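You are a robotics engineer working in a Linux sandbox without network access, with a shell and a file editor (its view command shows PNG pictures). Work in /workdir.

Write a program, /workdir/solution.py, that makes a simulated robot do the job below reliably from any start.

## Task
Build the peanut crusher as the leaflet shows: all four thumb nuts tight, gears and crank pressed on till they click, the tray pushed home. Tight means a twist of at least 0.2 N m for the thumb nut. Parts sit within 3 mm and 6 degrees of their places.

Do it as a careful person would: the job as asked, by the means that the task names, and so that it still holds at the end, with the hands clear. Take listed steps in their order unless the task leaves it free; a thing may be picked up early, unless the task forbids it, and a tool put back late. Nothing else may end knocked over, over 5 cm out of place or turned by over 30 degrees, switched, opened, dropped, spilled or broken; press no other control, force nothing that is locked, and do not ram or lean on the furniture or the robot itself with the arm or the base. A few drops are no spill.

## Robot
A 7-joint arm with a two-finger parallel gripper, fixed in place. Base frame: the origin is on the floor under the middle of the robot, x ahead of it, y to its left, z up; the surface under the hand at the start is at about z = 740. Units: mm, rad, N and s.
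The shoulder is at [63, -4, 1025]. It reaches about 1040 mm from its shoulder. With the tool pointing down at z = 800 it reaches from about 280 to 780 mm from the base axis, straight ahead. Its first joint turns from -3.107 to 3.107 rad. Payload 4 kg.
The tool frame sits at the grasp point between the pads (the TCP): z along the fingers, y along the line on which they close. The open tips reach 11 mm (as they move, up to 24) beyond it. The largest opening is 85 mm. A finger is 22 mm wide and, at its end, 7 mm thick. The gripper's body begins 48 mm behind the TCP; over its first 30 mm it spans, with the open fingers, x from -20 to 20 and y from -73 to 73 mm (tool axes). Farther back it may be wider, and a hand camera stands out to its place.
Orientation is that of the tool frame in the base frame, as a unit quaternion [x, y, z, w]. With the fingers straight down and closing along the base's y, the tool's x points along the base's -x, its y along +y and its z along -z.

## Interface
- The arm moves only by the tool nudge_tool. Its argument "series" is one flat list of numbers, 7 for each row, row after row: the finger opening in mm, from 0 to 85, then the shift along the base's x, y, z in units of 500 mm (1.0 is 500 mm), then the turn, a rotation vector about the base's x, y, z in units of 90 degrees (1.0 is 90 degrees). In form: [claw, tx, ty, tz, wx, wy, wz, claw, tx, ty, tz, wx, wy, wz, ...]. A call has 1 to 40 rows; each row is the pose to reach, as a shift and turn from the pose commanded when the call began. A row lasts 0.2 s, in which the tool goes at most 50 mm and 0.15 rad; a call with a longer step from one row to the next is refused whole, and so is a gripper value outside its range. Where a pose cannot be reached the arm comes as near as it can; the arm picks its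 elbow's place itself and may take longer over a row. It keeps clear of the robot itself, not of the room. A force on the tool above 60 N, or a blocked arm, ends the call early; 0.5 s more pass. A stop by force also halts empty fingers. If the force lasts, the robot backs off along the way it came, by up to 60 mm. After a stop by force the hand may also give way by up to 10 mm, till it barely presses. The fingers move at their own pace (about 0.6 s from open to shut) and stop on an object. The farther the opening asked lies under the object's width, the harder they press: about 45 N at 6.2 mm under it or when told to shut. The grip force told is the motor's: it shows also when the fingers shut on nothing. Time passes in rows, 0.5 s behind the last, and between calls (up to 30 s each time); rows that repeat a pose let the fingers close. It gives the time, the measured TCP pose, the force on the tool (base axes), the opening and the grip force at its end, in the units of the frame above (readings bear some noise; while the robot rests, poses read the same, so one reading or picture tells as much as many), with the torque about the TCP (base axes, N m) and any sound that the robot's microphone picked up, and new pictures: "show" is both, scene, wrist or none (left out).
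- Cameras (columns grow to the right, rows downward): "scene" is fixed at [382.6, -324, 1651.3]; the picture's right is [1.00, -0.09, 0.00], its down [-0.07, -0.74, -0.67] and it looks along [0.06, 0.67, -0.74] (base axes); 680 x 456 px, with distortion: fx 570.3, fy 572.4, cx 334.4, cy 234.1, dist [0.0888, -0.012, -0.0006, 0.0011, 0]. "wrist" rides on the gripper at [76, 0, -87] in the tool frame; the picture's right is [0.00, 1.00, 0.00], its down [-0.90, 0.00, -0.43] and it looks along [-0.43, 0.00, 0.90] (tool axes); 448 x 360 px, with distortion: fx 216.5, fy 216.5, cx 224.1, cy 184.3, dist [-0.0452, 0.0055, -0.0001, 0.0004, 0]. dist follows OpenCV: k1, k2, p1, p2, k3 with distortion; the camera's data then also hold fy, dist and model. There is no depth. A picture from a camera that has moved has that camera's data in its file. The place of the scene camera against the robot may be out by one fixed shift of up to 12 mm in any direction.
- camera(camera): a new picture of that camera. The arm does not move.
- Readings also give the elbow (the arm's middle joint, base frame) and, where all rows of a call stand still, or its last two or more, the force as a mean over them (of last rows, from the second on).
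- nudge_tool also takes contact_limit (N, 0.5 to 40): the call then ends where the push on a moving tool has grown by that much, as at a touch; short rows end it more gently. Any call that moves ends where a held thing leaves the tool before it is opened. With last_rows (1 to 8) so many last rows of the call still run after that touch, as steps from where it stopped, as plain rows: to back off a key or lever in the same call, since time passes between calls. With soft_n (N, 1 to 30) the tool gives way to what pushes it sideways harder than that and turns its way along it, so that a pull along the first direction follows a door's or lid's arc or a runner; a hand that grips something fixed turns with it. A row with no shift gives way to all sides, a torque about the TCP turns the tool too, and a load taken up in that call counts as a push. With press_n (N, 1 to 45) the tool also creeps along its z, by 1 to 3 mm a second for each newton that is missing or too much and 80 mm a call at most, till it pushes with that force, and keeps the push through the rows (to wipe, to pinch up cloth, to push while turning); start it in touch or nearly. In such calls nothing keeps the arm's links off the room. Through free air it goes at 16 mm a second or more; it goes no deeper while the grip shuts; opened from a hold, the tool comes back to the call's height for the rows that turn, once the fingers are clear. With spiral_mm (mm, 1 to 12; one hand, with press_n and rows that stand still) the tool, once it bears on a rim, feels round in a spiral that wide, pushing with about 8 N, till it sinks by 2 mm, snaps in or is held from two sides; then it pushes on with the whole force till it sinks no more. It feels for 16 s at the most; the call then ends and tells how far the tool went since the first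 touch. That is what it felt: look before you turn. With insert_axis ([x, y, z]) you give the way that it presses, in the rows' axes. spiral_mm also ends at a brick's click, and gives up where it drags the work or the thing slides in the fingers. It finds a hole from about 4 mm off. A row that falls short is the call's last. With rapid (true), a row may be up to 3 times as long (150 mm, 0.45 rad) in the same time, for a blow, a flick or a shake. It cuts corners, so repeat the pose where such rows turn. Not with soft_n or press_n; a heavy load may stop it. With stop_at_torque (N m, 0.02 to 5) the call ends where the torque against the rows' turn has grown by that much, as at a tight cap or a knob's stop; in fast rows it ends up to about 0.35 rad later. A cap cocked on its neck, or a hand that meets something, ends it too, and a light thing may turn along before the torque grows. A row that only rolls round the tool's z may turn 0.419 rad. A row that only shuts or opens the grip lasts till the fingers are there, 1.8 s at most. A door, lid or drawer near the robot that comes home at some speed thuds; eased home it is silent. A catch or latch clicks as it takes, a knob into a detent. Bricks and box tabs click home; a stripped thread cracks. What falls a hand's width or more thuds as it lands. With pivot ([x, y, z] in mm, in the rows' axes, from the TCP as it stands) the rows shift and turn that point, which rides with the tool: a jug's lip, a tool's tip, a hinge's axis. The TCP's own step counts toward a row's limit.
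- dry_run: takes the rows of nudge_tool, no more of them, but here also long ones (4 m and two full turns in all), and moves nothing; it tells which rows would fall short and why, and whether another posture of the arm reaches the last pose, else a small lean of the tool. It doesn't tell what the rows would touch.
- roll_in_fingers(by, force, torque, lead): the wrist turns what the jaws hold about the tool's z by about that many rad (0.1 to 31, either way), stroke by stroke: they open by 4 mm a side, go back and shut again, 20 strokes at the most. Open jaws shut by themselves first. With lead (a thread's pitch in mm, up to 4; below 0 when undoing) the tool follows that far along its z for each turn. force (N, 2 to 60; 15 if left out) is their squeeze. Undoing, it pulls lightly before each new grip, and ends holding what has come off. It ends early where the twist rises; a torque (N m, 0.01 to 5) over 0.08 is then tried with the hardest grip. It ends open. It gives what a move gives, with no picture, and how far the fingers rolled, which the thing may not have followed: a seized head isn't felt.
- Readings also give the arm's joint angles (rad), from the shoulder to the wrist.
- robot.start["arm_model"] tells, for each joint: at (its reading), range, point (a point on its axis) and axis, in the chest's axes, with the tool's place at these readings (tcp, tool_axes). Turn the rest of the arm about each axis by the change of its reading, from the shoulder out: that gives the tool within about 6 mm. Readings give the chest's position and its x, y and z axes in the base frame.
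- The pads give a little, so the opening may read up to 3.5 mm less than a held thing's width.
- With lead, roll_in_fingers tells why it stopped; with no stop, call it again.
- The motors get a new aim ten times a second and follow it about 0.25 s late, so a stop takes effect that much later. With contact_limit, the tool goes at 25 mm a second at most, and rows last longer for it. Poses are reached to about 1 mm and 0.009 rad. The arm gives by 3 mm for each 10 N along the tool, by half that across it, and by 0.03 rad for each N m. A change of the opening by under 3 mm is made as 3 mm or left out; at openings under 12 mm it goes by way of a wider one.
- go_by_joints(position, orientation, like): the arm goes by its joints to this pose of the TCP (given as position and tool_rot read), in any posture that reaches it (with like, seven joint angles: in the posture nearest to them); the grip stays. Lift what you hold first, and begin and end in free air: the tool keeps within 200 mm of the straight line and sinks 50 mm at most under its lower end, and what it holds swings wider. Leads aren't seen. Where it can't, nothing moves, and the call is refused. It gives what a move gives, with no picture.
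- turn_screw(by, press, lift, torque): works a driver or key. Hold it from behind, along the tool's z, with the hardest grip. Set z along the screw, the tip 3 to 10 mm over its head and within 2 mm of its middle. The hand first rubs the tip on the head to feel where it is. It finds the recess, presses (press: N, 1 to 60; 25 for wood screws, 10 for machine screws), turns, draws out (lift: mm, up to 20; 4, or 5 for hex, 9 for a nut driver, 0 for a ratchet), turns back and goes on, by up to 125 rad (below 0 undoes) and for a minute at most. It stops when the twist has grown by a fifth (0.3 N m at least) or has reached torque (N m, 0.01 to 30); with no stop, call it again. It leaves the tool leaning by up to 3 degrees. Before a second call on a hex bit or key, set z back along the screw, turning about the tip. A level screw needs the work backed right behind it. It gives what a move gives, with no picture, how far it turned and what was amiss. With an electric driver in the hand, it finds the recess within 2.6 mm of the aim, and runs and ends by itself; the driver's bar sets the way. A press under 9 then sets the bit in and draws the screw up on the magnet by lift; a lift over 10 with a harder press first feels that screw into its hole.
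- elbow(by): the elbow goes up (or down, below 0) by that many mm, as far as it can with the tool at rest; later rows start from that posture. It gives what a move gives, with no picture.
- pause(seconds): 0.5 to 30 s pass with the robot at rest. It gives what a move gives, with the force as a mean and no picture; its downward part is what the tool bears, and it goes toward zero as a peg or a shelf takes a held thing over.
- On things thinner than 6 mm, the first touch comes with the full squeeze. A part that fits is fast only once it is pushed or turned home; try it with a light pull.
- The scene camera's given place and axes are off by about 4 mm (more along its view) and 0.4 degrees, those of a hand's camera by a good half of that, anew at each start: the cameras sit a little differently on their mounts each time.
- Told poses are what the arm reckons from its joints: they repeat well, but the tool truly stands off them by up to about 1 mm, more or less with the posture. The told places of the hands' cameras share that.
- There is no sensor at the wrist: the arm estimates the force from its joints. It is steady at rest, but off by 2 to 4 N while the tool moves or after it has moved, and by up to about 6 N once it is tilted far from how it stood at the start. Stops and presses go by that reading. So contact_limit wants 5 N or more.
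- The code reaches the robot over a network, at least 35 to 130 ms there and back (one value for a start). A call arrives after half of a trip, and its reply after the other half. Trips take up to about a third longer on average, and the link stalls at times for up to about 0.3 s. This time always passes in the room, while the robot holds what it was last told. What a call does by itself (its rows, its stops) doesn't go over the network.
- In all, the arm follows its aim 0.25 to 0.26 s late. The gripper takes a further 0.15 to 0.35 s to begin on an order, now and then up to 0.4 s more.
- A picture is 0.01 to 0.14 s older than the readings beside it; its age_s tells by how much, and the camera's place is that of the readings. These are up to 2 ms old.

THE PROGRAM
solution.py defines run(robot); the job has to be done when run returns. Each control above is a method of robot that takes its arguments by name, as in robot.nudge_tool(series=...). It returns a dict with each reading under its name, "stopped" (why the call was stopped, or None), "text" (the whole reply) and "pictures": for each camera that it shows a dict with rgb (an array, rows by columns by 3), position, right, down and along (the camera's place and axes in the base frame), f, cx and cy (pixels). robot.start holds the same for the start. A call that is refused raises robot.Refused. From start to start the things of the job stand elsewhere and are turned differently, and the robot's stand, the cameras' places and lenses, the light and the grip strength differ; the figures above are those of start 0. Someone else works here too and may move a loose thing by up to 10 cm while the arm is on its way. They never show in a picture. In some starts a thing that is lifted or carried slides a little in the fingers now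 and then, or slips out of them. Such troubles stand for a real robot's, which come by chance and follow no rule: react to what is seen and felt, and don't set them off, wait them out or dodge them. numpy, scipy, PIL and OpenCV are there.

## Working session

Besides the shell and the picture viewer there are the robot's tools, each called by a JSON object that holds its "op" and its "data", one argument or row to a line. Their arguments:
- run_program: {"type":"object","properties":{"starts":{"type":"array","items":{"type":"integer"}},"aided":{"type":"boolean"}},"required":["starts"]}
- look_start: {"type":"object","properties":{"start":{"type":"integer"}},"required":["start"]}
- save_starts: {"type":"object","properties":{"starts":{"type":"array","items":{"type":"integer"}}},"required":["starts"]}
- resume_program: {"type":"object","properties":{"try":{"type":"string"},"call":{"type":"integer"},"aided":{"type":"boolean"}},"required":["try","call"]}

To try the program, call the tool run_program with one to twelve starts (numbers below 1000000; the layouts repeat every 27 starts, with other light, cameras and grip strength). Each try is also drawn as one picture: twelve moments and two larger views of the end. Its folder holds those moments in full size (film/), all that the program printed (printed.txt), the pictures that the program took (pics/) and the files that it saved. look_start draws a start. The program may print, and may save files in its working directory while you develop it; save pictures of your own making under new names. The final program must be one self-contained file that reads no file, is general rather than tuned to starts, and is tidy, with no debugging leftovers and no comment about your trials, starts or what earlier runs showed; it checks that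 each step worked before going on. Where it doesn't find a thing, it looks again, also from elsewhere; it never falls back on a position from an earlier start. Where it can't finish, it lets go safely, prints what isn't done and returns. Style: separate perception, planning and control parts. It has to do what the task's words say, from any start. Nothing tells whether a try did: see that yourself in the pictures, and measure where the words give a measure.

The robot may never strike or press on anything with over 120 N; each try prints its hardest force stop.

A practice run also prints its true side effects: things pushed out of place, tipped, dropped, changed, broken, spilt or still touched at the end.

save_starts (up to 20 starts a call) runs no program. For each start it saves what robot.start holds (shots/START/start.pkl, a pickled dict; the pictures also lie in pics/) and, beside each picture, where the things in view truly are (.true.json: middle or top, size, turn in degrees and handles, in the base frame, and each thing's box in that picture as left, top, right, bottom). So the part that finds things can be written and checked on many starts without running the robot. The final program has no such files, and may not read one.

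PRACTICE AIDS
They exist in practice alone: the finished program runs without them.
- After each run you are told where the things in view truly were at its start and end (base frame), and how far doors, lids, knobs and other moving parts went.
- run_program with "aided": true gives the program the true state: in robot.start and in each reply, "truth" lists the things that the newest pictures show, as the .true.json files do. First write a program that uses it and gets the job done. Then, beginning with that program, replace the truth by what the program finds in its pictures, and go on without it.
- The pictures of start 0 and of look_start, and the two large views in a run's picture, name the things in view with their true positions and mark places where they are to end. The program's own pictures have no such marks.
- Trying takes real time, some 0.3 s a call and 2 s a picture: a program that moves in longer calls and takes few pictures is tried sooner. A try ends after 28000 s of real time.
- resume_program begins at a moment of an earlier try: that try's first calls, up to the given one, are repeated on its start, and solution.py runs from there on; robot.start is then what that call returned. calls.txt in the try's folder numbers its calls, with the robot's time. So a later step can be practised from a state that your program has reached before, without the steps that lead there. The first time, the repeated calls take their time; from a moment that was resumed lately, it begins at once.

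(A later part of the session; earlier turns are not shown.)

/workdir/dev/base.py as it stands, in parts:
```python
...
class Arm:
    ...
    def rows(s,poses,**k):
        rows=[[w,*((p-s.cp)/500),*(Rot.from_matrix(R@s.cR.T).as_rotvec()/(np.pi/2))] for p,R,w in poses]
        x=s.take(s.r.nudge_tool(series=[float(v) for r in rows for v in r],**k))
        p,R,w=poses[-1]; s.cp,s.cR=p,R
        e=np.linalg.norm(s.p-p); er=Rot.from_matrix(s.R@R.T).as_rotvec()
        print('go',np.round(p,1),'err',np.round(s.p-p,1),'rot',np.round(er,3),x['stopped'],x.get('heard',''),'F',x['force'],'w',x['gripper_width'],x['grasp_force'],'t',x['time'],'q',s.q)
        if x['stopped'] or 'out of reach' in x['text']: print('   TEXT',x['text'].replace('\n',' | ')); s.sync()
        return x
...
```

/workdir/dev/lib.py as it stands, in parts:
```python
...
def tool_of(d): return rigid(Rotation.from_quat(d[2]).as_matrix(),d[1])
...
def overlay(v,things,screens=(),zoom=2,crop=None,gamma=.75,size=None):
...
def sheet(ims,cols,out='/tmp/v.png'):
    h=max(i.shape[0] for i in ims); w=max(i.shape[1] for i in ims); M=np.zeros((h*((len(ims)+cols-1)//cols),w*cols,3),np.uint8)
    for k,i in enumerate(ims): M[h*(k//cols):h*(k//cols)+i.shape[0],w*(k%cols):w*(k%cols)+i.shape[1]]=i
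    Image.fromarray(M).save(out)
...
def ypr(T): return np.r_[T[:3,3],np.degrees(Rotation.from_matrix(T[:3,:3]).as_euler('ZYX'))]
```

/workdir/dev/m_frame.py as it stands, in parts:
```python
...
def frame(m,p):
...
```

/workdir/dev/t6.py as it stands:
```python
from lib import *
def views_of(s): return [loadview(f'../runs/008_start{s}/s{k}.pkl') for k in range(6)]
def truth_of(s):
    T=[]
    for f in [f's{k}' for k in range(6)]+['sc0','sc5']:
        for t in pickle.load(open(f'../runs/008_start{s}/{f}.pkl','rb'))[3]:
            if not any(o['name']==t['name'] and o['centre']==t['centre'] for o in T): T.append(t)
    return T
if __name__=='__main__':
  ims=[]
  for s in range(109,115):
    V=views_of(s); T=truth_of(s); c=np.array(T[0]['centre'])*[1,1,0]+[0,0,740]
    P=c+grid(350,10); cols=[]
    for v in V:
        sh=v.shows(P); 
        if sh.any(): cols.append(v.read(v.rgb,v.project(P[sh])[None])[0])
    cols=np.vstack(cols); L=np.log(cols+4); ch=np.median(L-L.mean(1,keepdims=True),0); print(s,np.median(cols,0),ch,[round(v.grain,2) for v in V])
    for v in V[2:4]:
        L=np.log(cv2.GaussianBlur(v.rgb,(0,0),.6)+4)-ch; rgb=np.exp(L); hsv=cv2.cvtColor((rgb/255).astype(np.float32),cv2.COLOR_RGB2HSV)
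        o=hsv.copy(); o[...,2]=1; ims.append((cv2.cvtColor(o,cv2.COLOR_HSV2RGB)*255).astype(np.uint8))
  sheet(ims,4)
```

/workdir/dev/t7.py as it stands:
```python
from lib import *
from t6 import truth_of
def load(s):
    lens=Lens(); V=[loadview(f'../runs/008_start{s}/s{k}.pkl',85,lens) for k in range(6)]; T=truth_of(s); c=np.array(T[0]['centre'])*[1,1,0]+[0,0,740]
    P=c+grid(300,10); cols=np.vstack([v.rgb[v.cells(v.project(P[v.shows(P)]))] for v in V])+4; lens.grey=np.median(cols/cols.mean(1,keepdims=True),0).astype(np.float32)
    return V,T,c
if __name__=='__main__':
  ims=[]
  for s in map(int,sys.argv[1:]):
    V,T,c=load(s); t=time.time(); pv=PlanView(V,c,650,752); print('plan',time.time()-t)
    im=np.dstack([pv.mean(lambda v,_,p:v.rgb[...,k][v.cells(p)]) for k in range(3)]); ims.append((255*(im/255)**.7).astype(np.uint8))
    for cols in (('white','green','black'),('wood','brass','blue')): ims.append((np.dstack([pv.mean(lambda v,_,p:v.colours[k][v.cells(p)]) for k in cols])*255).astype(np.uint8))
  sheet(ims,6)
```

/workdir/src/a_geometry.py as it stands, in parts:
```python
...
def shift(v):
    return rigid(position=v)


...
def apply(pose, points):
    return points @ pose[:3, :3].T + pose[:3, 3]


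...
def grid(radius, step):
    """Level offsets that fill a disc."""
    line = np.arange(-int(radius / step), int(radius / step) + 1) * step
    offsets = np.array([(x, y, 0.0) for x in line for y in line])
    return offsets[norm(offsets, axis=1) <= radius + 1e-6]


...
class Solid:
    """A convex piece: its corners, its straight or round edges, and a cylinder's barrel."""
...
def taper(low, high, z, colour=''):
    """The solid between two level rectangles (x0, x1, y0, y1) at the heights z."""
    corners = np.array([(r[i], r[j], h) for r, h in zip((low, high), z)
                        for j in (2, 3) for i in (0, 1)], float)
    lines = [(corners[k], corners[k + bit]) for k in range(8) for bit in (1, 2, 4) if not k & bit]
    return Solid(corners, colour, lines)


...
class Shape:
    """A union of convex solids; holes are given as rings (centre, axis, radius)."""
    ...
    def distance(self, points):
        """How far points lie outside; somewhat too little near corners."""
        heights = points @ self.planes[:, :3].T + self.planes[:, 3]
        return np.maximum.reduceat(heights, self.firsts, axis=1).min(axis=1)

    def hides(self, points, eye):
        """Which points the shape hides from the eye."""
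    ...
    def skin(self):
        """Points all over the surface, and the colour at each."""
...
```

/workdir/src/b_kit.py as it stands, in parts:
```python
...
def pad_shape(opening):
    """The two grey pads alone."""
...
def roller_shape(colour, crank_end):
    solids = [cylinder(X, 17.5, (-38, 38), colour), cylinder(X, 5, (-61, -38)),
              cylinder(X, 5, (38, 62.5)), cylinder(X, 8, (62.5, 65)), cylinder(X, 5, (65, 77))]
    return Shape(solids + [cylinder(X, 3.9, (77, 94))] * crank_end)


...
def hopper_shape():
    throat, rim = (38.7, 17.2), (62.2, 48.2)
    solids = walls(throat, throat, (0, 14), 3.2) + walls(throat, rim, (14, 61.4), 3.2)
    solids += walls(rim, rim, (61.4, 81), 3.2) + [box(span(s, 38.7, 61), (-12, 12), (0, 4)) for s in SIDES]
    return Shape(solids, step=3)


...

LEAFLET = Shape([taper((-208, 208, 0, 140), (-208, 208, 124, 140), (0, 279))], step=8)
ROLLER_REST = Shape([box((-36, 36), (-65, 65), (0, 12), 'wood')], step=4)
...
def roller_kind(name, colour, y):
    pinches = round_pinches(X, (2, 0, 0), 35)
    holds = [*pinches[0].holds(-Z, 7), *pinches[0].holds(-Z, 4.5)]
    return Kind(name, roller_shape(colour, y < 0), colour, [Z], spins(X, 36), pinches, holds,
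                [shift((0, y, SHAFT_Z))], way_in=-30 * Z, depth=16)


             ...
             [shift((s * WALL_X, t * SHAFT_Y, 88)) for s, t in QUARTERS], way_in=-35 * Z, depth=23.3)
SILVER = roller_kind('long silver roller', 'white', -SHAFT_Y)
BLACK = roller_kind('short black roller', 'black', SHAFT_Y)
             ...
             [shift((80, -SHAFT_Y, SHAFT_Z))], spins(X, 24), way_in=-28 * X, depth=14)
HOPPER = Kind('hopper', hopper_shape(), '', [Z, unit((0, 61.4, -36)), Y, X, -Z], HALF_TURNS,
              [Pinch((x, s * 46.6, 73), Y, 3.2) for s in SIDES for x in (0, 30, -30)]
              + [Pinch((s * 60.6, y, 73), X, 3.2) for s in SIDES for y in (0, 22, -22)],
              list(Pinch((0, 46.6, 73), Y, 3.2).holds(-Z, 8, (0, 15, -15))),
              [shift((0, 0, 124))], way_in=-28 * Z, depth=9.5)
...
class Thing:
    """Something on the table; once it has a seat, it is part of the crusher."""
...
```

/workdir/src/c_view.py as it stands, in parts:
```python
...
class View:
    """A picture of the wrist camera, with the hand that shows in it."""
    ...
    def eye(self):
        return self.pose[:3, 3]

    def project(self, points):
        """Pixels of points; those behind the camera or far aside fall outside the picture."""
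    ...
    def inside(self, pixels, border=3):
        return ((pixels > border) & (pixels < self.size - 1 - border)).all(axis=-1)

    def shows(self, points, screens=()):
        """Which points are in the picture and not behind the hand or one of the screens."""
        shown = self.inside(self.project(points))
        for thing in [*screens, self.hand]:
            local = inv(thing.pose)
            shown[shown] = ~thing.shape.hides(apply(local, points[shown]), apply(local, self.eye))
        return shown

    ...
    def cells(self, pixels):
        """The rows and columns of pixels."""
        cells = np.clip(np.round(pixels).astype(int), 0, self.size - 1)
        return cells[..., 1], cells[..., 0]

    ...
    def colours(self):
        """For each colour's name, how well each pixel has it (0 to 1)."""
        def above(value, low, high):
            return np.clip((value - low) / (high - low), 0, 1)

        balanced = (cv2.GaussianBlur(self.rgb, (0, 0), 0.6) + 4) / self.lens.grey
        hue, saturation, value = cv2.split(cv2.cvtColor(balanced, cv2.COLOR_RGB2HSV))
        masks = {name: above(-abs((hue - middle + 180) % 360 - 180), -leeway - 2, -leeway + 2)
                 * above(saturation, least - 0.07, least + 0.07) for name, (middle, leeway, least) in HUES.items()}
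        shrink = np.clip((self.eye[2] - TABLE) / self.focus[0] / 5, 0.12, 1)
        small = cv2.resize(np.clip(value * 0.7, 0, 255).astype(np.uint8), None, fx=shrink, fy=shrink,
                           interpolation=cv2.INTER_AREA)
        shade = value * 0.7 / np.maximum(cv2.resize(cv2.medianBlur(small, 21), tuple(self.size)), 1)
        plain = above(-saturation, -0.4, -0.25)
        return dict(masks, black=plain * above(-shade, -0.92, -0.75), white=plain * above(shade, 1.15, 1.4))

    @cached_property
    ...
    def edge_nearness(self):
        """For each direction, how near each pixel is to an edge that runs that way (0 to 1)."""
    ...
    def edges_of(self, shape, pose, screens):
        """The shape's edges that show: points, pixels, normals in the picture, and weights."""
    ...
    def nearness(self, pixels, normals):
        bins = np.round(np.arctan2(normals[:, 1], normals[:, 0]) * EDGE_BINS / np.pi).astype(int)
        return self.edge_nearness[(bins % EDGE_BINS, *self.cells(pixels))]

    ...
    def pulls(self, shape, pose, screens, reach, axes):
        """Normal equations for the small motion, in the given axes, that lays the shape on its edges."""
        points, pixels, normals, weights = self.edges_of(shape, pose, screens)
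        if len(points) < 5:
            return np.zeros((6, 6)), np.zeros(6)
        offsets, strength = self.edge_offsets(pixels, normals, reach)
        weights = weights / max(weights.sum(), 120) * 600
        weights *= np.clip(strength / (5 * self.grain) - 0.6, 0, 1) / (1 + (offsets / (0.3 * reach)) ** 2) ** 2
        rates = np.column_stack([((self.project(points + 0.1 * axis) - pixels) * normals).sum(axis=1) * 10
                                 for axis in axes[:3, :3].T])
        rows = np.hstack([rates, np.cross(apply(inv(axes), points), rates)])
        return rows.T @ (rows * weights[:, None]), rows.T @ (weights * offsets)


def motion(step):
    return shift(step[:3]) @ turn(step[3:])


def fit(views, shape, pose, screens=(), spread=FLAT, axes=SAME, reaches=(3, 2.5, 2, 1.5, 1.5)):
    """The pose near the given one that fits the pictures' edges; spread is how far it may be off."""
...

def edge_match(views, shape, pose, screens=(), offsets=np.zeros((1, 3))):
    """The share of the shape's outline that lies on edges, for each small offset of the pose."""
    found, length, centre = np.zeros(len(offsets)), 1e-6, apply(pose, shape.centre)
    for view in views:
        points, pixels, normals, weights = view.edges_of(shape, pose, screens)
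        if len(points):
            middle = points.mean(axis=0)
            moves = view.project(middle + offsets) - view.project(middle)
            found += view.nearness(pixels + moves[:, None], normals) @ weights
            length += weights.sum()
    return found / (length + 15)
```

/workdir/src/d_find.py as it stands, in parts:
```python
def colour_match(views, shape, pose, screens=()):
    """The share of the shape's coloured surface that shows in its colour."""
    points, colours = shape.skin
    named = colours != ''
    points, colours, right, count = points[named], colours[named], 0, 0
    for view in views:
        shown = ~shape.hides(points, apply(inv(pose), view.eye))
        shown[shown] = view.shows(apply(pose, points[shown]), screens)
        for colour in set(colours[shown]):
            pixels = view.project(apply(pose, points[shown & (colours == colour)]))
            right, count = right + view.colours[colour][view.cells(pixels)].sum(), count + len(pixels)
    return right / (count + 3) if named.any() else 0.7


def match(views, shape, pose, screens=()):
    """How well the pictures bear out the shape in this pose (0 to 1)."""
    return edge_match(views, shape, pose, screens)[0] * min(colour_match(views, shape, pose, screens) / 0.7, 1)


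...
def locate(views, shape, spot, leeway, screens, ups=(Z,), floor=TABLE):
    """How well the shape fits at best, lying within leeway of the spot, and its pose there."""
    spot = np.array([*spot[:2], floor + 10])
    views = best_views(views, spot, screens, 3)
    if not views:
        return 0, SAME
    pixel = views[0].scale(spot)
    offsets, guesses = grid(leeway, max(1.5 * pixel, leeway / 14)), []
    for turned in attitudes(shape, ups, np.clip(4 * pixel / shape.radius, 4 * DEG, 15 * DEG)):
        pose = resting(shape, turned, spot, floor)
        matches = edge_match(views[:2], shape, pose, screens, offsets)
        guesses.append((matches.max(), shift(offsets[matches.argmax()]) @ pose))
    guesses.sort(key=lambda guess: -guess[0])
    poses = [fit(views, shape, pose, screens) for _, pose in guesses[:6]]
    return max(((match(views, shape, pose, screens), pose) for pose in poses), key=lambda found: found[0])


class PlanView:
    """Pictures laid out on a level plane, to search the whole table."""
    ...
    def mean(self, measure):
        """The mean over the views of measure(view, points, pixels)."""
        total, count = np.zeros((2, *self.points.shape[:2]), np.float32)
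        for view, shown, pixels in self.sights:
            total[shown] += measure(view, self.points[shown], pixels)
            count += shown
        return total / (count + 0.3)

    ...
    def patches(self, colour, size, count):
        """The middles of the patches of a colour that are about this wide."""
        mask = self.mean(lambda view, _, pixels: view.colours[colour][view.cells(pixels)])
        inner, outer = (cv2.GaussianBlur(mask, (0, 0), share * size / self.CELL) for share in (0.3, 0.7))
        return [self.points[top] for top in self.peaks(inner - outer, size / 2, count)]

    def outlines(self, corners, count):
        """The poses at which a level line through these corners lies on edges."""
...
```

View /tmp/v.png

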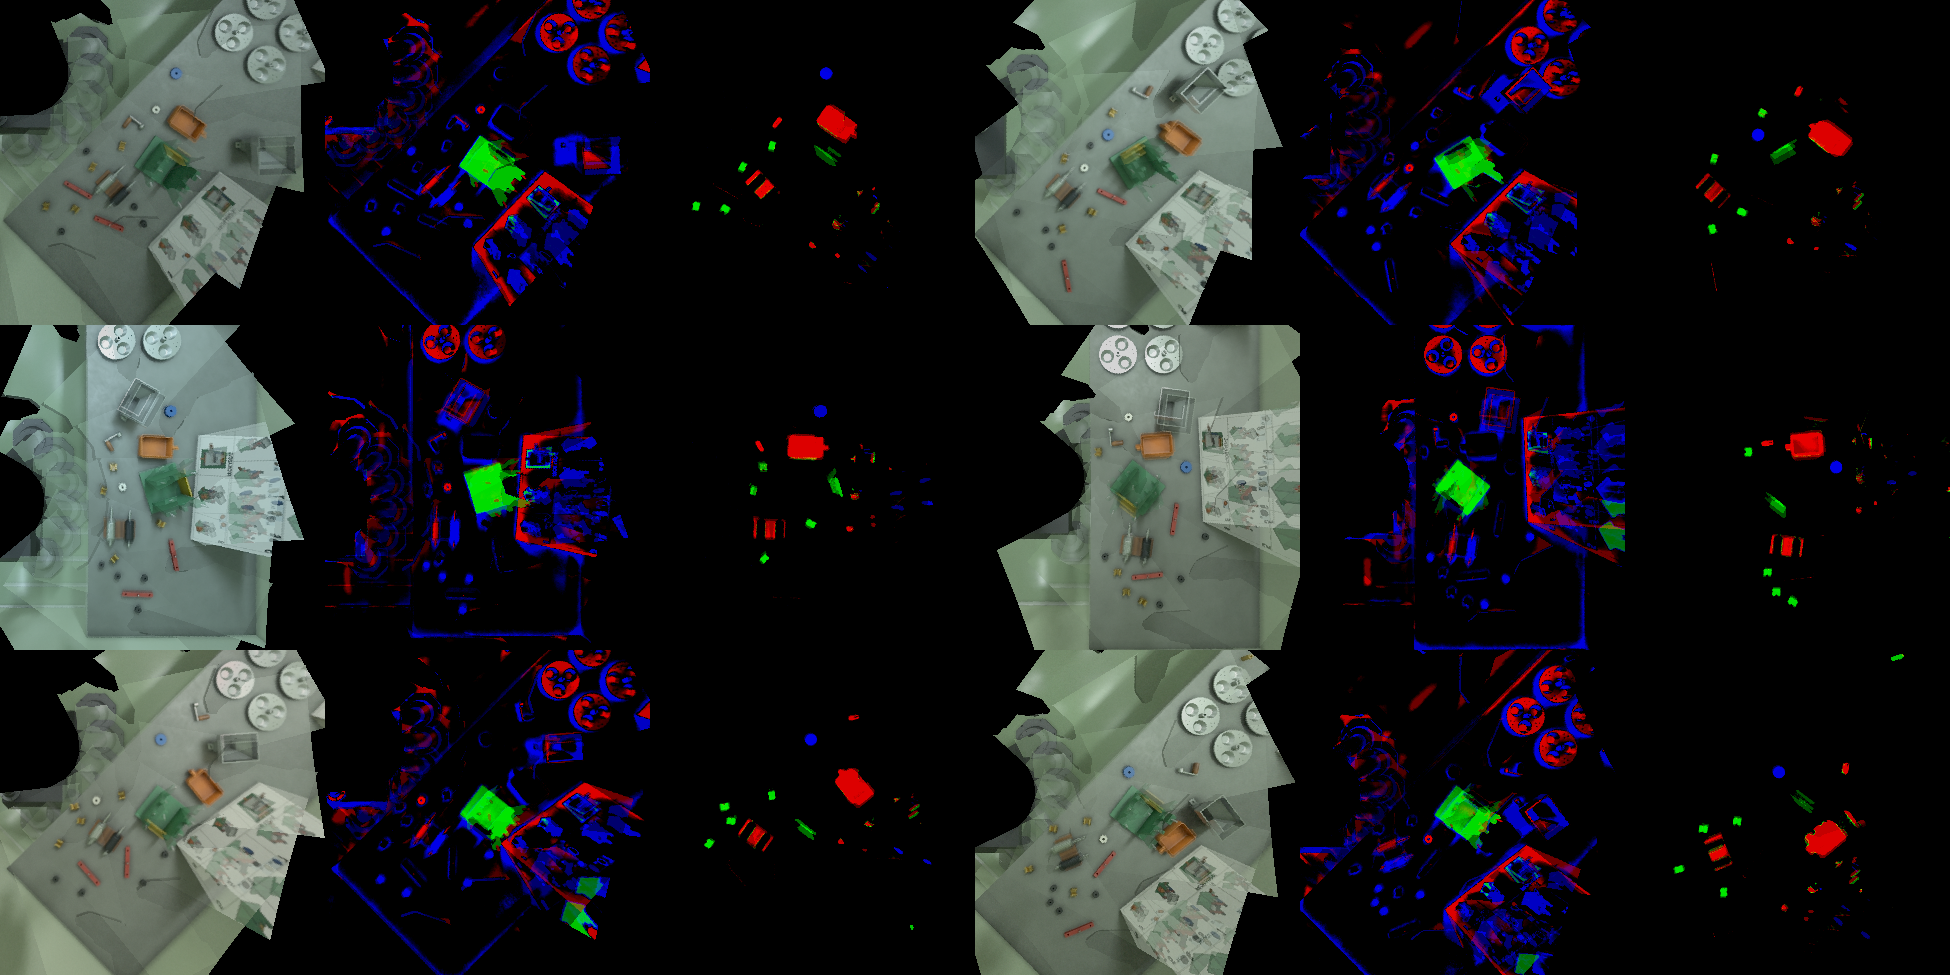

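```bash
cd /workdir; cat >> src/d_find.py <<'E'


def learn_grey(views, centre):
    """Takes the table round the centre as grey."""
    points = centre + grid(300, 10)
    colours = np.vstack([view.rgb[view.cells(view.project(points[view.shows(points)]))] for view in views]) + 4
    views[0].lens.grey = np.median(colours / colours.mean(axis=1, keepdims=True), axis=0).astype(np.float32)


def learn_mount(views, frame, screens):
    """Corrects the camera's place on the hand so that the frame and the pads fit all views."""
    lens, total = views[0].lens, np.zeros(12)
    stiffness = np.diag(1 / np.square((30, 30, 0.5, 0.002, 0.002, 1, 3, 3, 5, 0.01, 0.01, 0.01)))
    for reach in (6, 5, 4, 3, 3, 2, 2, 1.5, 1.5, 1.5):
        matrix, vector = stiffness.copy(), -stiffness @ total
        for view in views:
            seen = inv(view.pose) @ frame.pose
            carry = np.kron(np.eye(2), seen[:3, :3])
            carry[:3, 3:] = np.cross(seen[:3, 3], seen[:3, :3].T).T
            for link, (a, b) in ((carry, view.pulls(frame.shape, frame.pose, screens, reach, view.pose)),
                                 (0 * carry, view.pad_pulls(reach))):
                link = np.hstack([link, -np.eye(6)])
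                matrix, vector = matrix + link.T @ a @ link, vector + link.T @ b
        step = np.linalg.solve(matrix, vector)
        frame.pose, lens.mount, total = frame.pose @ motion(step[:6]), lens.mount @ motion(step[6:]), total + step


def overlap(shape, pose, other):
    """Whether the shape, in this pose, reaches well into another thing."""
    if norm(apply(pose, shape.centre) - other.centre) > shape.radius + other.shape.radius:
        return False
    return other.shape.distance(apply(inv(other.pose) @ pose, shape.skin[0])).min() < -3


def find_leaflets(views, centre, screens):
    edge = np.array([(-208, 0, 0), (208, 0, 0)])
    found = []
    for line in PlanView(views, centre, 650, TABLE + 2, screens).outlines(edge, 25):
        pose = max((line @ spin for spin in HALF_TURNS), key=lambda pose: pose[:3, 1] @ pose[:3, 3])
        found.append(fit(views, LEAFLET, shift(TABLE * Z) @ pose, screens, reaches=(8, 6, 4, 3, 2)))
    return sorted(((edge_match(views, LEAFLET, pose, screens)[0], pose) for pose in found), key=lambda f: -f[0])


def find_parts(kind, views, plan, centre, screens, floor=TABLE, ups=(Z,)):
    shape = kind.shape
    if kind is HOPPER:
        rim = np.array([(s * 61, t * 47, 0) for s, t in ((1, 1), (1, -1), (-1, -1), (-1, 1), (1, 1))])
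        spots = [pose[:3, 3] for pose in PlanView(views, centre, 650, TABLE + 81, screens).outlines(rim, 5)]
        leeway = 10
    else:
        spots = plan.patches(kind.colour, kind.patch, len(kind.seats) + 6)
        leeway = 8 + 0.5 * shape.radius
    return sorted((locate(views, shape, spot, leeway, screens, ups, floor) for spot in spots), key=lambda f: -f[0])
E
python - <<'E'
p='/workdir/src/c_view.py'; s=open(p).read()
s=s.replace('''    def shows(self, points, screens=()):
        """Which points are in the picture and not behind the hand or one of the screens."""
        shown = self.inside(self.project(points))
        for thing in [*screens, self.hand]:
''','''    def shows(self, points, screens=()):
        """Which points are in the picture and not behind the hand or one of the screens."""
        shown = self.inside(self.project(points))
        for thing in [] if screens is None else [*screens, self.hand]:
''')
s=s.replace('''        return rows.T @ (rows * weights[:, None]), rows.T @ (weights * offsets)
''','''        return rows.T @ (rows * weights[:, None]), rows.T @ (weights * offsets)

    def pad_pulls(self, reach):
        return self.pulls(pad_shape(self.opening), self.hand.pose, None, reach, self.pose)
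''')
open(p,'w').write(s)
E
cd dev; cat > t8.py <<'E'
from t7 import *
PATCH={FRAME:170,BLOCK:28,BLACK:45,SILVER:45,BAR:40,NUT:25,WHITE:29,BLUE:44,CRANK:26,TRAY:100,HOPPER:0}
for k,p in PATCH.items(): k.patch=p
ims=[]
for s in map(int,sys.argv[1:]):
    V,T,c=load(s); t=time.time(); lens=V[0].lens; pv=PlanView(V,c,650,752)
    F=find_parts(FRAME,V,pv,c,[]); print(s,'frame',[round(f[0],2) for f in F],ypr(F[0][1]),T[0]['centre'],T[0]['yaw'],round(time.time()-t,1))
    fr=Thing(FRAME.shape,F[0][1]); C=[]
    for k in range(4):
        d=pickle.load(open(f'../runs/008_start{s}/c{k}.pkl','rb')); C.append(View(d[0],tool_of(d),(85,50,25,85)[k]+.1,lens))
    learn_mount(C,fr,[]); print('  mount',ypr(lens.mount),ypr(fr.pose),round(time.time()-t,1))
    things=[fr]; L=find_leaflets(V,c,things); print('  leaf',[(round(a,2),ypr(p)[[0,1,3]].round().tolist()) for a,p in L[:5]],round(time.time()-t,1)); things.append(Thing(LEAFLET,L[0][1]))
    for k in (TRAY,HOPPER,BLACK,SILVER,BAR,BLUE,CRANK,WHITE,BLOCK,NUT):
        if k in(TRAY,BLACK,BAR): pv=PlanView(V,c,650,752,things)
        F=find_parts(k,V,pv,c,things,TABLE+7.5*(k in(BLACK,SILVER))); n=0; out=[]
        for q,p in F:
            if any(overlap(k.shape,p,o) or norm(o.centre-apply(p,k.shape.centre))<10 for o in things): continue
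            e=min([norm(np.array(t['centre'][:2])-apply(p,k.shape.centre*(k not in(BLACK,SILVER)))[:2]) for t in T if t['name']==k.name]+[999])
            if n<len(k.seats): things.append(Thing(k.shape,p)); n+=1; out.append(f'{q:.2f}({e:.1f})')
            else: out.append(f'[{q:.2f}]')
        print('  ',k.name,*out[:7],round(time.time()-t,1))
    ims+=[overlay(v,things,things,1.4) for v in V[2:5]]
sheet(ims,3)
E
python t8.py 109 110 111
```

```text
109 frame [np.float64(0.6)] [608.52 361.7  740.01  35.37  -0.02  -0.01] [610.0, 362.0, 805.0] -145.0 1.1
  mount [ 0.54 -1.91 -0.55 -0.08  0.4  -0.65] [609.59 361.66 739.19  35.38  -0.07   0.  ] 1.4
  leaf [(np.float64(0.8), [706.0, 558.0, -46.0]), (np.float64(0.69), [829.0, 668.0, -45.0]), (np.float64(0.68), [829.0, 668.0, -45.0]), (np.float64(0.68), [831.0, 666.0, -45.0]), (np.float64(0.66), [824.0, 673.0, -45.0])] 2.7
   catch tray 0.68(3.3) 3.7
   hopper 0.66(7.4) [0.48] 6.3
   short black roller 0.54(6.8) [0.38] [0.26] [0.15] [0.06] [0.06] [0.05] 9.3
   long silver roller 0.30(655.1) [0.25] [0.24] [0.17] [0.15] [0.13] [0.06] 12.2
   clamp bar 0.86(2.0) 0.82(2.9) 13.6
   large blue gear 0.81(3.2) 13.7
   crank 0.71(999.0) [0.51] [0.48] [0.15] [0.15] 16.5
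   small white gear 0.71(2.7) [0.36] [0.31] [0.31] [0.30] [0.21] [0.15] 16.7
   bearing block 0.65(2.2) 0.62(3.9) 0.62(2.4) 0.61(1.9) 18.2
   thumb nut 0.76(2.2) 0.75(3.6) 0.68(4.3) 0.67(4.2) [0.42] [0.33] [0.15] 18.4
110 frame [np.float64(0.63)] [699.68 165.56 740.02 146.78  -0.    -0.  ] [699.0, 167.0, 805.0] 148.0 1.3
  mount [-0.36 -0.75  1.39 -0.08  0.29  0.14] [698.55 167.13 740.43 148.44  -0.07   0.  ] 1.5
  leaf [(np.float64(0.75), [804.0, 354.0, -45.0]), (np.float64(0.72), [221.0, 649.0, 46.0]), (np.float64(0.72), [234.0, 662.0, 46.0]), (np.float64(0.72), [199.0, 626.0, 46.0]), (np.float64(0.72), [211.0, 639.0, 46.0])] 2.8
   catch tray 0.69(2.6) 3.7
   hopper 0.74(4.9) 6.5
   short black roller 0.61(8.9) [0.39] [0.23] [0.14] [0.05] [0.03] 10.2
   long silver roller 0.27(758.9) [0.23] [0.22] [0.18] [0.17] [0.07] [0.03] 13.5
   clamp bar 0.80(1.5) 0.76(5.1) 15.1
   large blue gear 0.84(999.0) 15.2
   crank 0.64(999.0) [0.50] [0.49] [0.38] [0.30] [0.27] [0.12] 17.5
   small white gear 0.72(1.4) [0.53] [0.34] [0.34] [0.19] [0.17] [0.11] 17.7
   bearing block 0.67(1.6) 0.65(0.9) 0.62(2.1) 0.61(1.7) 18.8
   thumb nut 0.81(2.6) 0.80(3.3) 0.79(2.9) 0.70(1.2) [0.37] [0.29] [0.23] 19.2
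111 frame [np.float64(0.38)] [702.69 -49.07 739.97  66.65  -0.     0.01] [705.0, -56.0, 805.0] -107.0 1.2
  mount [-5.18  1.6  -0.2  -2.11  1.34  0.5 ] [701.95 -49.73 739.86  69.27   0.03   0.03] 1.5
  leaf [(np.float64(0.7), [1107.0, 451.0, -88.0]), (np.float64(0.69), [845.0, -44.0, -84.0]), (np.float64(0.69), [1109.0, 434.0, -87.0]), (np.float64(0.65), [997.0, -3.0, -83.0]), (np.float64(0.62), [863.0, -49.0, -85.0])] 2.8
   catch tray 0.63(8.9) 4.0
   hopper 0.58(6.3) [0.50] [0.45] [0.44] [0.39] 7.2
   short black roller 0.44(670.5) [0.40] [0.39] [0.19] [0.13] [0.04] 11.1
   long silver roller 0.32(482.5) [0.26] [0.24] [0.24] [0.22] [0.19] [0.16] 14.4
   clamp bar 0.83(11.7) 0.52(14.3) 15.8
   large blue gear 0.78(14.6) [0.09] [0.07] [0.06] 15.9
   crank 0.61(209.3) [0.46] [0.40] [0.35] [0.25] [0.03] 18.4
   small white gear 0.33(12.8) [0.32] [0.29] [0.27] [0.22] [0.22] [0.14] 18.6
   bearing block 0.52(10.5) 0.49(6.8) 0.36(5.3) 0.30(2.6) [0.28] [0.21] [0.05] 20.0
   thumb nut 0.62(6.4) 0.61(11.3) 0.45(13.1) 0.42(14.1) [0.27] [0.27] [0.25] 20.3
```

View /tmp/v.png

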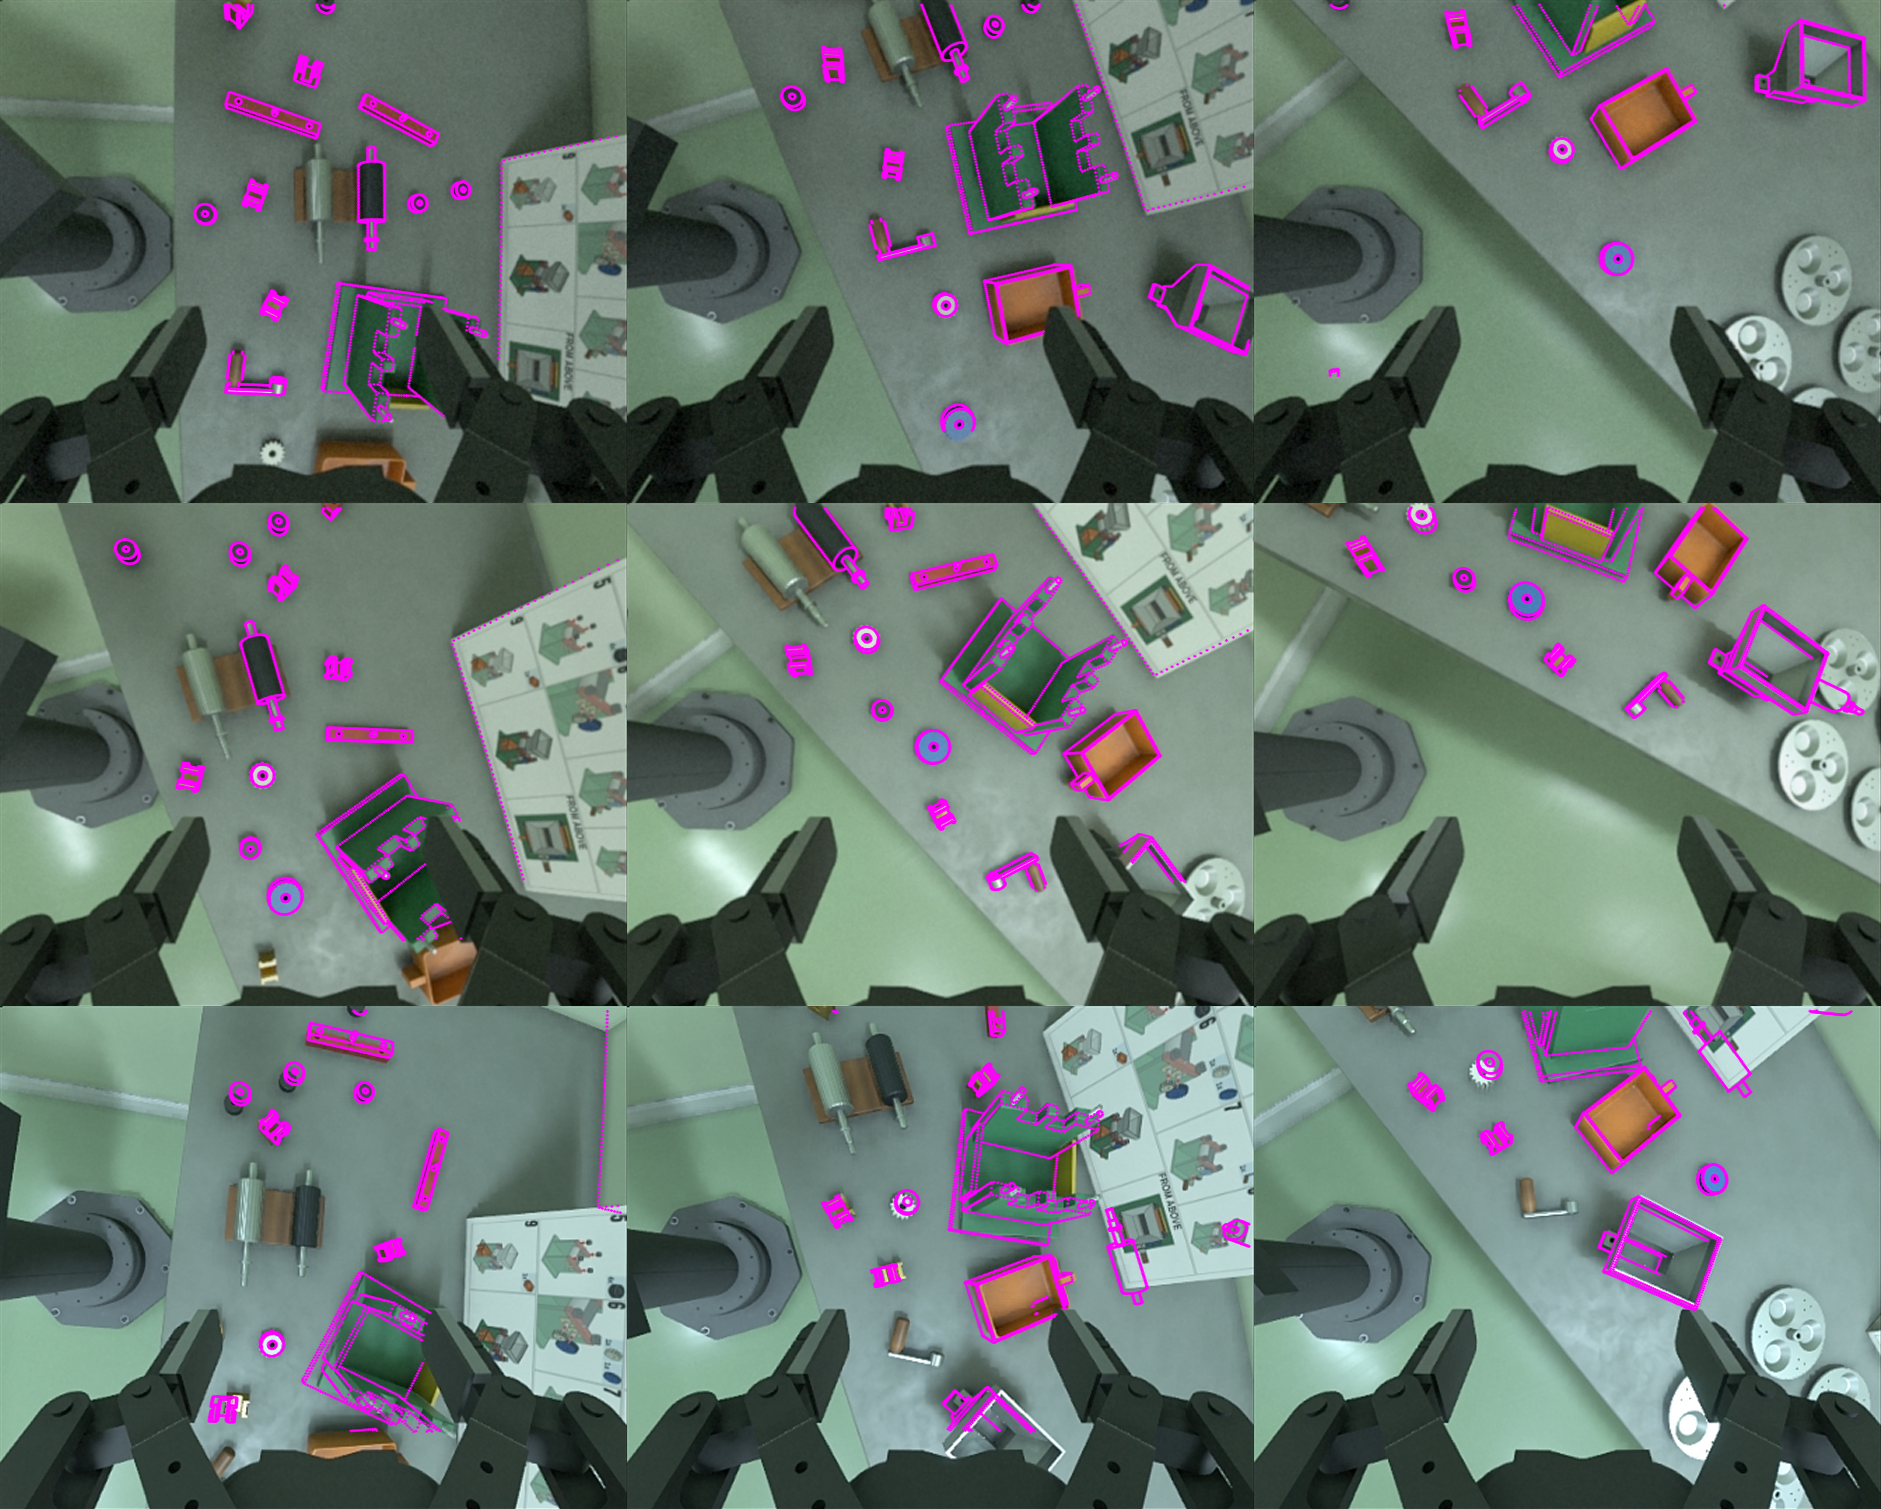

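```bash
cd /workdir; python - <<'E'
p='/workdir/src/c_view.py'; s=open(p).read()
i=s.index('def edge_match')
s=s[:i]+'''def edge_match(views, shape, pose, screens=(), offsets=np.zeros((1, 3))):
    """The share of the shape's outline that lies on edges, for each small shift of the pose."""
    found, length = np.zeros(len(offsets)), 6 + 0.6 * shape.radius
    for view in views:
        points, pixels, normals, weights = view.edges_of(shape, pose, screens)
        every = 1 + len(points) * len(offsets) // 150000
        points, pixels, normals, weights = points[::every], pixels[::every], normals[::every], weights[::every] * every
        rates = np.array([view.project(points + axis) - pixels for axis in (X, Y, Z)])
        found += view.nearness(pixels + np.tensordot(offsets, rates, 1), normals) @ weights
        length += weights.sum()
    return found / length


'''
s=s.replace('''        return dict(masks, black=plain * above(-shade, -0.92, -0.75), white=plain * above(shade, 1.15, 1.4))
''','''        return dict(masks, black=plain * above(-shade, -0.92, -0.75), white=plain * above(shade, 1.15, 1.4),
                    steel=plain * self.edge_nearness.max(axis=0))
''')
open(p,'w').write(s)
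p='/workdir/src/d_find.py'; s=open(p).read()
i=s.index('def colour_match'); j=s.index('def match')
s='''def colour_match(views, shape, pose, screens=()):
    """The share of the shape's coloured surface that shows in its colour; each colour counts alike."""
    points, colours = shape.skin
    shares = []
    for colour in set(colours) - {''}:
        patch, seen = points[colours == colour], []
        patch = patch[::1 + len(patch) // 600]
        for view in views:
            facing_eye = apply(pose, patch[~shape.hides(patch, apply(inv(pose), view.eye))])
            shown = facing_eye[view.shows(facing_eye, screens)]
            seen.extend(view.colours[colour][view.cells(view.project(shown))])
        shares.append((sum(seen) + 1) / (len(seen) + 3))
    return np.mean(shares) if shares else 0.7


'''+s[j:]
s=s.replace("offsets, guesses = grid(leeway, max(1.5 * pixel, leeway / 14)), []","offsets, guesses = grid(leeway, max(1.5 * pixel, leeway / 22)), []")
s=s.replace("return sorted(((edge_match(views, LEAFLET, pose, screens)[0], pose)","return sorted(((match(views, LEAFLET, pose, screens), pose)")
i=s.index("    if kind is HOPPER"); j=s.index("    return sorted((locate")
s=s[:i]+'''    spots = plan.patches(kind.colour, kind.patch, len(kind.seats) + 6)
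    leeway = 8 + 0.5 * shape.radius
'''+s[j:]
open(p,'w').write(s)
p='/workdir/src/b_kit.py'; s=open(p).read()
s=s.replace("'long silver roller', 'white'","'long silver roller', ''").replace("roller_shape(colour, y < 0), colour, [Z]","roller_shape(colour, y < 0), colour or 'steel', [Z]").replace("hopper_shape(), '',","hopper_shape(), 'steel',")
s=s.replace("LEAFLET = Shape([taper((-208, 208, 0, 140), (-208, 208, 124, 140), (0, 279))], step=8)","""LEAFLET = Shape([taper((-208, 208, 0, 140), (-208, 208, 124, 140), (0, 279)),
                 Solid(taper((-200, 200, 1, 3), (-200, 200, 6, 8), (4, 15)).corners, 'white')], step=8)""")
open(p,'w').write(s)
E
cd dev; sed -i 's/HOPPER:0/HOPPER:110/; s/for k in (TRAY,HOPPER,BLACK,SILVER,BAR,BLUE,CRANK,WHITE,BLOCK,NUT)/for k in (TRAY,BLACK,BAR,BLUE,HOPPER,SILVER,CRANK,WHITE,BLOCK,NUT)/; s/if k in(TRAY,BLACK,BAR)/if k in(TRAY,HOPPER,SILVER,CRANK)/; s/round(f\[0\],2)/round(float(f[0]),2)/; s/round(a,2)/round(float(a),2)/' t8.py; python t8.py 109 110 111 > /tmp/a.txt & python t8.py 112 113 114; wait; cat /tmp/a.txt
```

```text
112 frame [0.61, 0.04] [443.94  37.37 739.85  36.55  -0.01   0.01] [445.0, 39.0, 805.0] 38.0 1.4
  mount [ 1.37  0.08 -0.15  0.07 -0.13  0.32] [444.52  38.98 737.89  38.03  -0.07   0.01] 1.6
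  leaf [(0.56, [703.0, -27.0, -92.0]), (0.37, [701.0, -69.0, -92.0]), (0.31, [707.0, 80.0, -92.0]), (0.07, [815.0, -36.0, -90.0]), (0.05, [817.0, 41.0, -93.0])] 2.8
   catch tray 0.68(2.5) 3.6
   short black roller 0.58(9.2) [0.17] [0.17] [0.08] [0.07] [0.04] 6.1
   clamp bar 0.80(2.0) 0.77(2.0) [0.02] 7.4
   large blue gear 0.79(1.5) 7.4
   hopper 0.34(377.7) [0.28] [0.24] [0.19] [0.19] [0.13] 10.1
   long silver roller 0.24(437.7) [0.21] [0.20] [0.20] [0.20] 13.9
   crank 0.66(2.5) [0.46] [0.46] [0.43] [0.17] [0.13] 16.8
   small white gear 0.70(2.1) [0.32] [0.24] [0.23] [0.21] [0.19] [0.15] 16.9
   bearing block 0.70(2.4) 0.67(1.7) 0.64(1.5) 0.61(1.3) 17.8
   thumb nut 0.78(2.3) 0.77(1.7) 0.76(1.8) 0.75(2.0) [0.31] [0.23] [0.21] 18.0
113 frame [0.51, 0.13] [561.94 265.68 739.98  36.15  -0.02  -0.03] [565.0, 267.0, 805.0] 38.0 1.2
  mount [ 3.93  0.13 -1.82  2.06 -1.08  0.07] [563.25 266.59 739.96  33.95  -0.12  -0.07] 1.4
  leaf [(0.5, [787.0, 263.0, -39.0]), (0.24, [738.0, 301.0, -39.0]), (0.22, [783.0, 517.0, -142.0]), (0.22, [803.0, 532.0, -142.0]), (0.08, [721.0, -311.0, -47.0])] 2.5
   catch tray 0.56(7.0) 3.2
   short black roller 0.43(7.9) [0.20] [0.05] [0.05] 5.8
   clamp bar 0.60(7.4) 0.52(5.3) 6.8
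   large blue gear 0.47(999.0) 6.8
   hopper 0.57(8.3) [0.41] [0.33] [0.25] [0.21] [0.18] 9.7
   long silver roller 0.30(598.9) [0.20] [0.19] [0.16] [0.14] [0.14] 13.5
   crank 0.49(999.0) [0.43] [0.42] [0.39] [0.35] [0.25] [0.16] 15.9
   small white gear 0.45(941.3) [0.33] [0.28] [0.25] [0.23] [0.15] 16.0
   bearing block 0.46(4.9) 0.45(6.8) 0.43(7.5) 0.37(7.7) 17.0
   thumb nut 0.55(0.4) 0.52(7.6) 0.50(8.5) 0.41(7.7) [0.29] [0.25] [0.21] 17.3
114 frame [0.4] [ 639.18   89.62  740.01 -148.32    0.02    0.03] [643.0, 85.0, 805.0] -143.0 1.1
  mount [ 2.44  1.02  0.41 -0.21 -0.42  0.34] [ 639.45   89.1   739.44 -147.83    0.01   -0.01] 1.3
  leaf [(0.67, [737.0, 349.0, -38.0]), (0.53, [746.0, 343.0, -38.0]), (0.33, [694.0, 384.0, -38.0]), (0.31, [822.0, 284.0, -38.0]), (0.29, [784.0, 313.0, -38.0])] 2.5
   catch tray 0.66(5.5) 3.1
   short black roller 0.59(10.7) [0.22] [0.07] [0.07] [0.07] 5.8
   clamp bar 0.80(3.2) 0.80(3.2) 6.8
   large blue gear 0.79(999.0) 6.9
   hopper 0.69(5.1) [0.31] [0.30] [0.24] [0.21] [0.13] 9.7
   long silver roller 0.46(18.2) [0.28] [0.23] [0.19] [0.18] [0.17] 15.2
   crank 0.57(999.0) [0.35] [0.34] 18.1
   small white gear 0.73(2.9) [0.44] [0.36] [0.34] [0.31] [0.26] [0.15] 18.3
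   bearing block 0.69(2.7) 0.68(2.3) 0.67(2.7) 0.66(1.5) [0.35] 19.6
   thumb nut 0.81(2.8) 0.79(3.2) 0.78(3.2) 0.76(3.5) [0.28] [0.22] [0.15] 19.9
109 frame [0.51] [ 606.73  361.87  739.98 -147.31   -0.     -0.02] [610.0, 362.0, 805.0] -145.0 1.0
  mount [ 1.81 -2.29 -1.25  0.26 -0.31 -0.69] [ 608.4   361.52  739.84 -146.5     0.02    0.01] 1.3
  leaf [(0.61, [704.0, 549.0, -46.0]), (0.42, [685.0, 569.0, -46.0]), (0.07, [629.0, -68.0, -45.0]), (0.05, [657.0, 896.0, -44.0]), (0.04, [605.0, -44.0, -45.0])] 2.5
   catch tray 0.62(2.5) 3.2
   short black roller 0.53(5.2) [0.28] [0.12] [0.06] [0.05] [0.05] 5.3
   clamp bar 0.74(1.7) 0.68(1.6) 6.1
   large blue gear 0.78(2.9) 6.2
   hopper 0.65(3.2) [0.36] [0.34] [0.25] [0.23] [0.15] 8.5
   long silver roller 0.27(572.9) [0.25] [0.25] [0.25] [0.20] [0.11] 11.8
   crank 0.66(999.0) [0.47] [0.34] [0.31] [0.14] [0.14] 14.6
   small white gear 0.61(1.1) [0.30] [0.30] [0.29] [0.27] [0.17] [0.16] 14.8
   bearing block 0.63(4.4) 0.59(3.4) 0.59(3.1) 0.58(2.6) 15.8
   thumb nut 0.79(1.9) 0.76(3.3) 0.75(2.9) 0.69(3.4) [0.35] [0.30] [0.30] 16.0
110 frame [0.55] [698.83 165.09 740.07 146.6   -0.05  -0.  ] [699.0, 167.0, 805.0] 148.0 1.1
  mount [-0.35 -0.73  1.34 -0.08  0.29  0.13] [698.51 167.11 740.46 148.41  -0.09  -0.  ] 1.3
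  leaf [(0.6, [804.0, 354.0, -45.0]), (0.17, [834.0, -336.0, -45.0]), (0.11, [790.0, 656.0, -127.0]), (0.07, [878.0, 554.0, -137.0]), (0.06, [902.0, 576.0, -136.0])] 2.5
   catch tray 0.66(2.6) 3.1
   short black roller 0.58(8.7) [0.18] [0.14] [0.08] [0.07] [0.05] 6.0
   clamp bar 0.77(1.5) 0.72(5.1) 7.0
   large blue gear 0.83(999.0) 7.0
   hopper 0.36(386.1) [0.30] [0.30] [0.27] [0.25] [0.23] 9.7
   long silver roller 0.24(63.1) [0.21] [0.19] [0.15] [0.14] 13.9
   crank 0.61(999.0) [0.51] [0.45] [0.35] [0.28] [0.25] [0.10] 16.2
   small white gear 0.53(675.6) [0.34] [0.34] [0.21] [0.19] [0.17] [0.11] 16.3
   bearing block 0.66(1.5) 0.64(0.8) 0.62(1.4) 0.60(1.7) 17.3
   thumb nut 0.81(2.6) 0.80(3.2) 0.79(2.8) 0.70(1.2) [0.43] [0.37] [0.29] 17.6
111 frame [0.36] [703.02 -44.1  739.94 -98.02  -0.02  -0.01] [705.0, -56.0, 805.0] -107.0 0.9
  mount [-5.27  1.19 -0.05 -2.13  1.38  0.25] [702.77 -44.78 739.94 -95.63  -0.01   0.01] 1.2
  leaf [(0.54, [843.0, -45.0, -84.0]), (0.31, [1033.0, 219.0, -165.0]), (0.3, [1017.0, 215.0, -165.0]), (0.25, [1001.0, 210.0, -165.0]), (0.22, [968.0, 202.0, -165.0])] 2.3
   catch tray 0.61(6.9) 3.0
   short black roller 0.36(12.7) [0.16] [0.12] [0.11] 5.1
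   clamp bar 0.74(10.2) 0.52(15.3) 6.0
   large blue gear 0.75(13.0) 6.1
   hopper 0.54(5.7) [0.39] [0.33] [0.28] [0.27] [0.23] 8.7
   long silver roller 0.35(841.5) [0.27] [0.23] [0.22] [0.20] [0.17] 13.1
   crank 0.49(208.7) [0.45] [0.45] [0.44] [0.40] 16.1
   small white gear 0.32(12.5) [0.31] [0.31] [0.26] [0.24] [0.13] [0.10] 16.2
   bearing block 0.51(10.2) 0.48(9.9) 0.33(5.4) 0.32(2.8) [0.27] [0.07] 17.9
   thumb nut 0.60(4.7) 0.56(16.0) 0.45(12.6) 0.41(13.5) [0.30] [0.30] [0.25] 18.2
```

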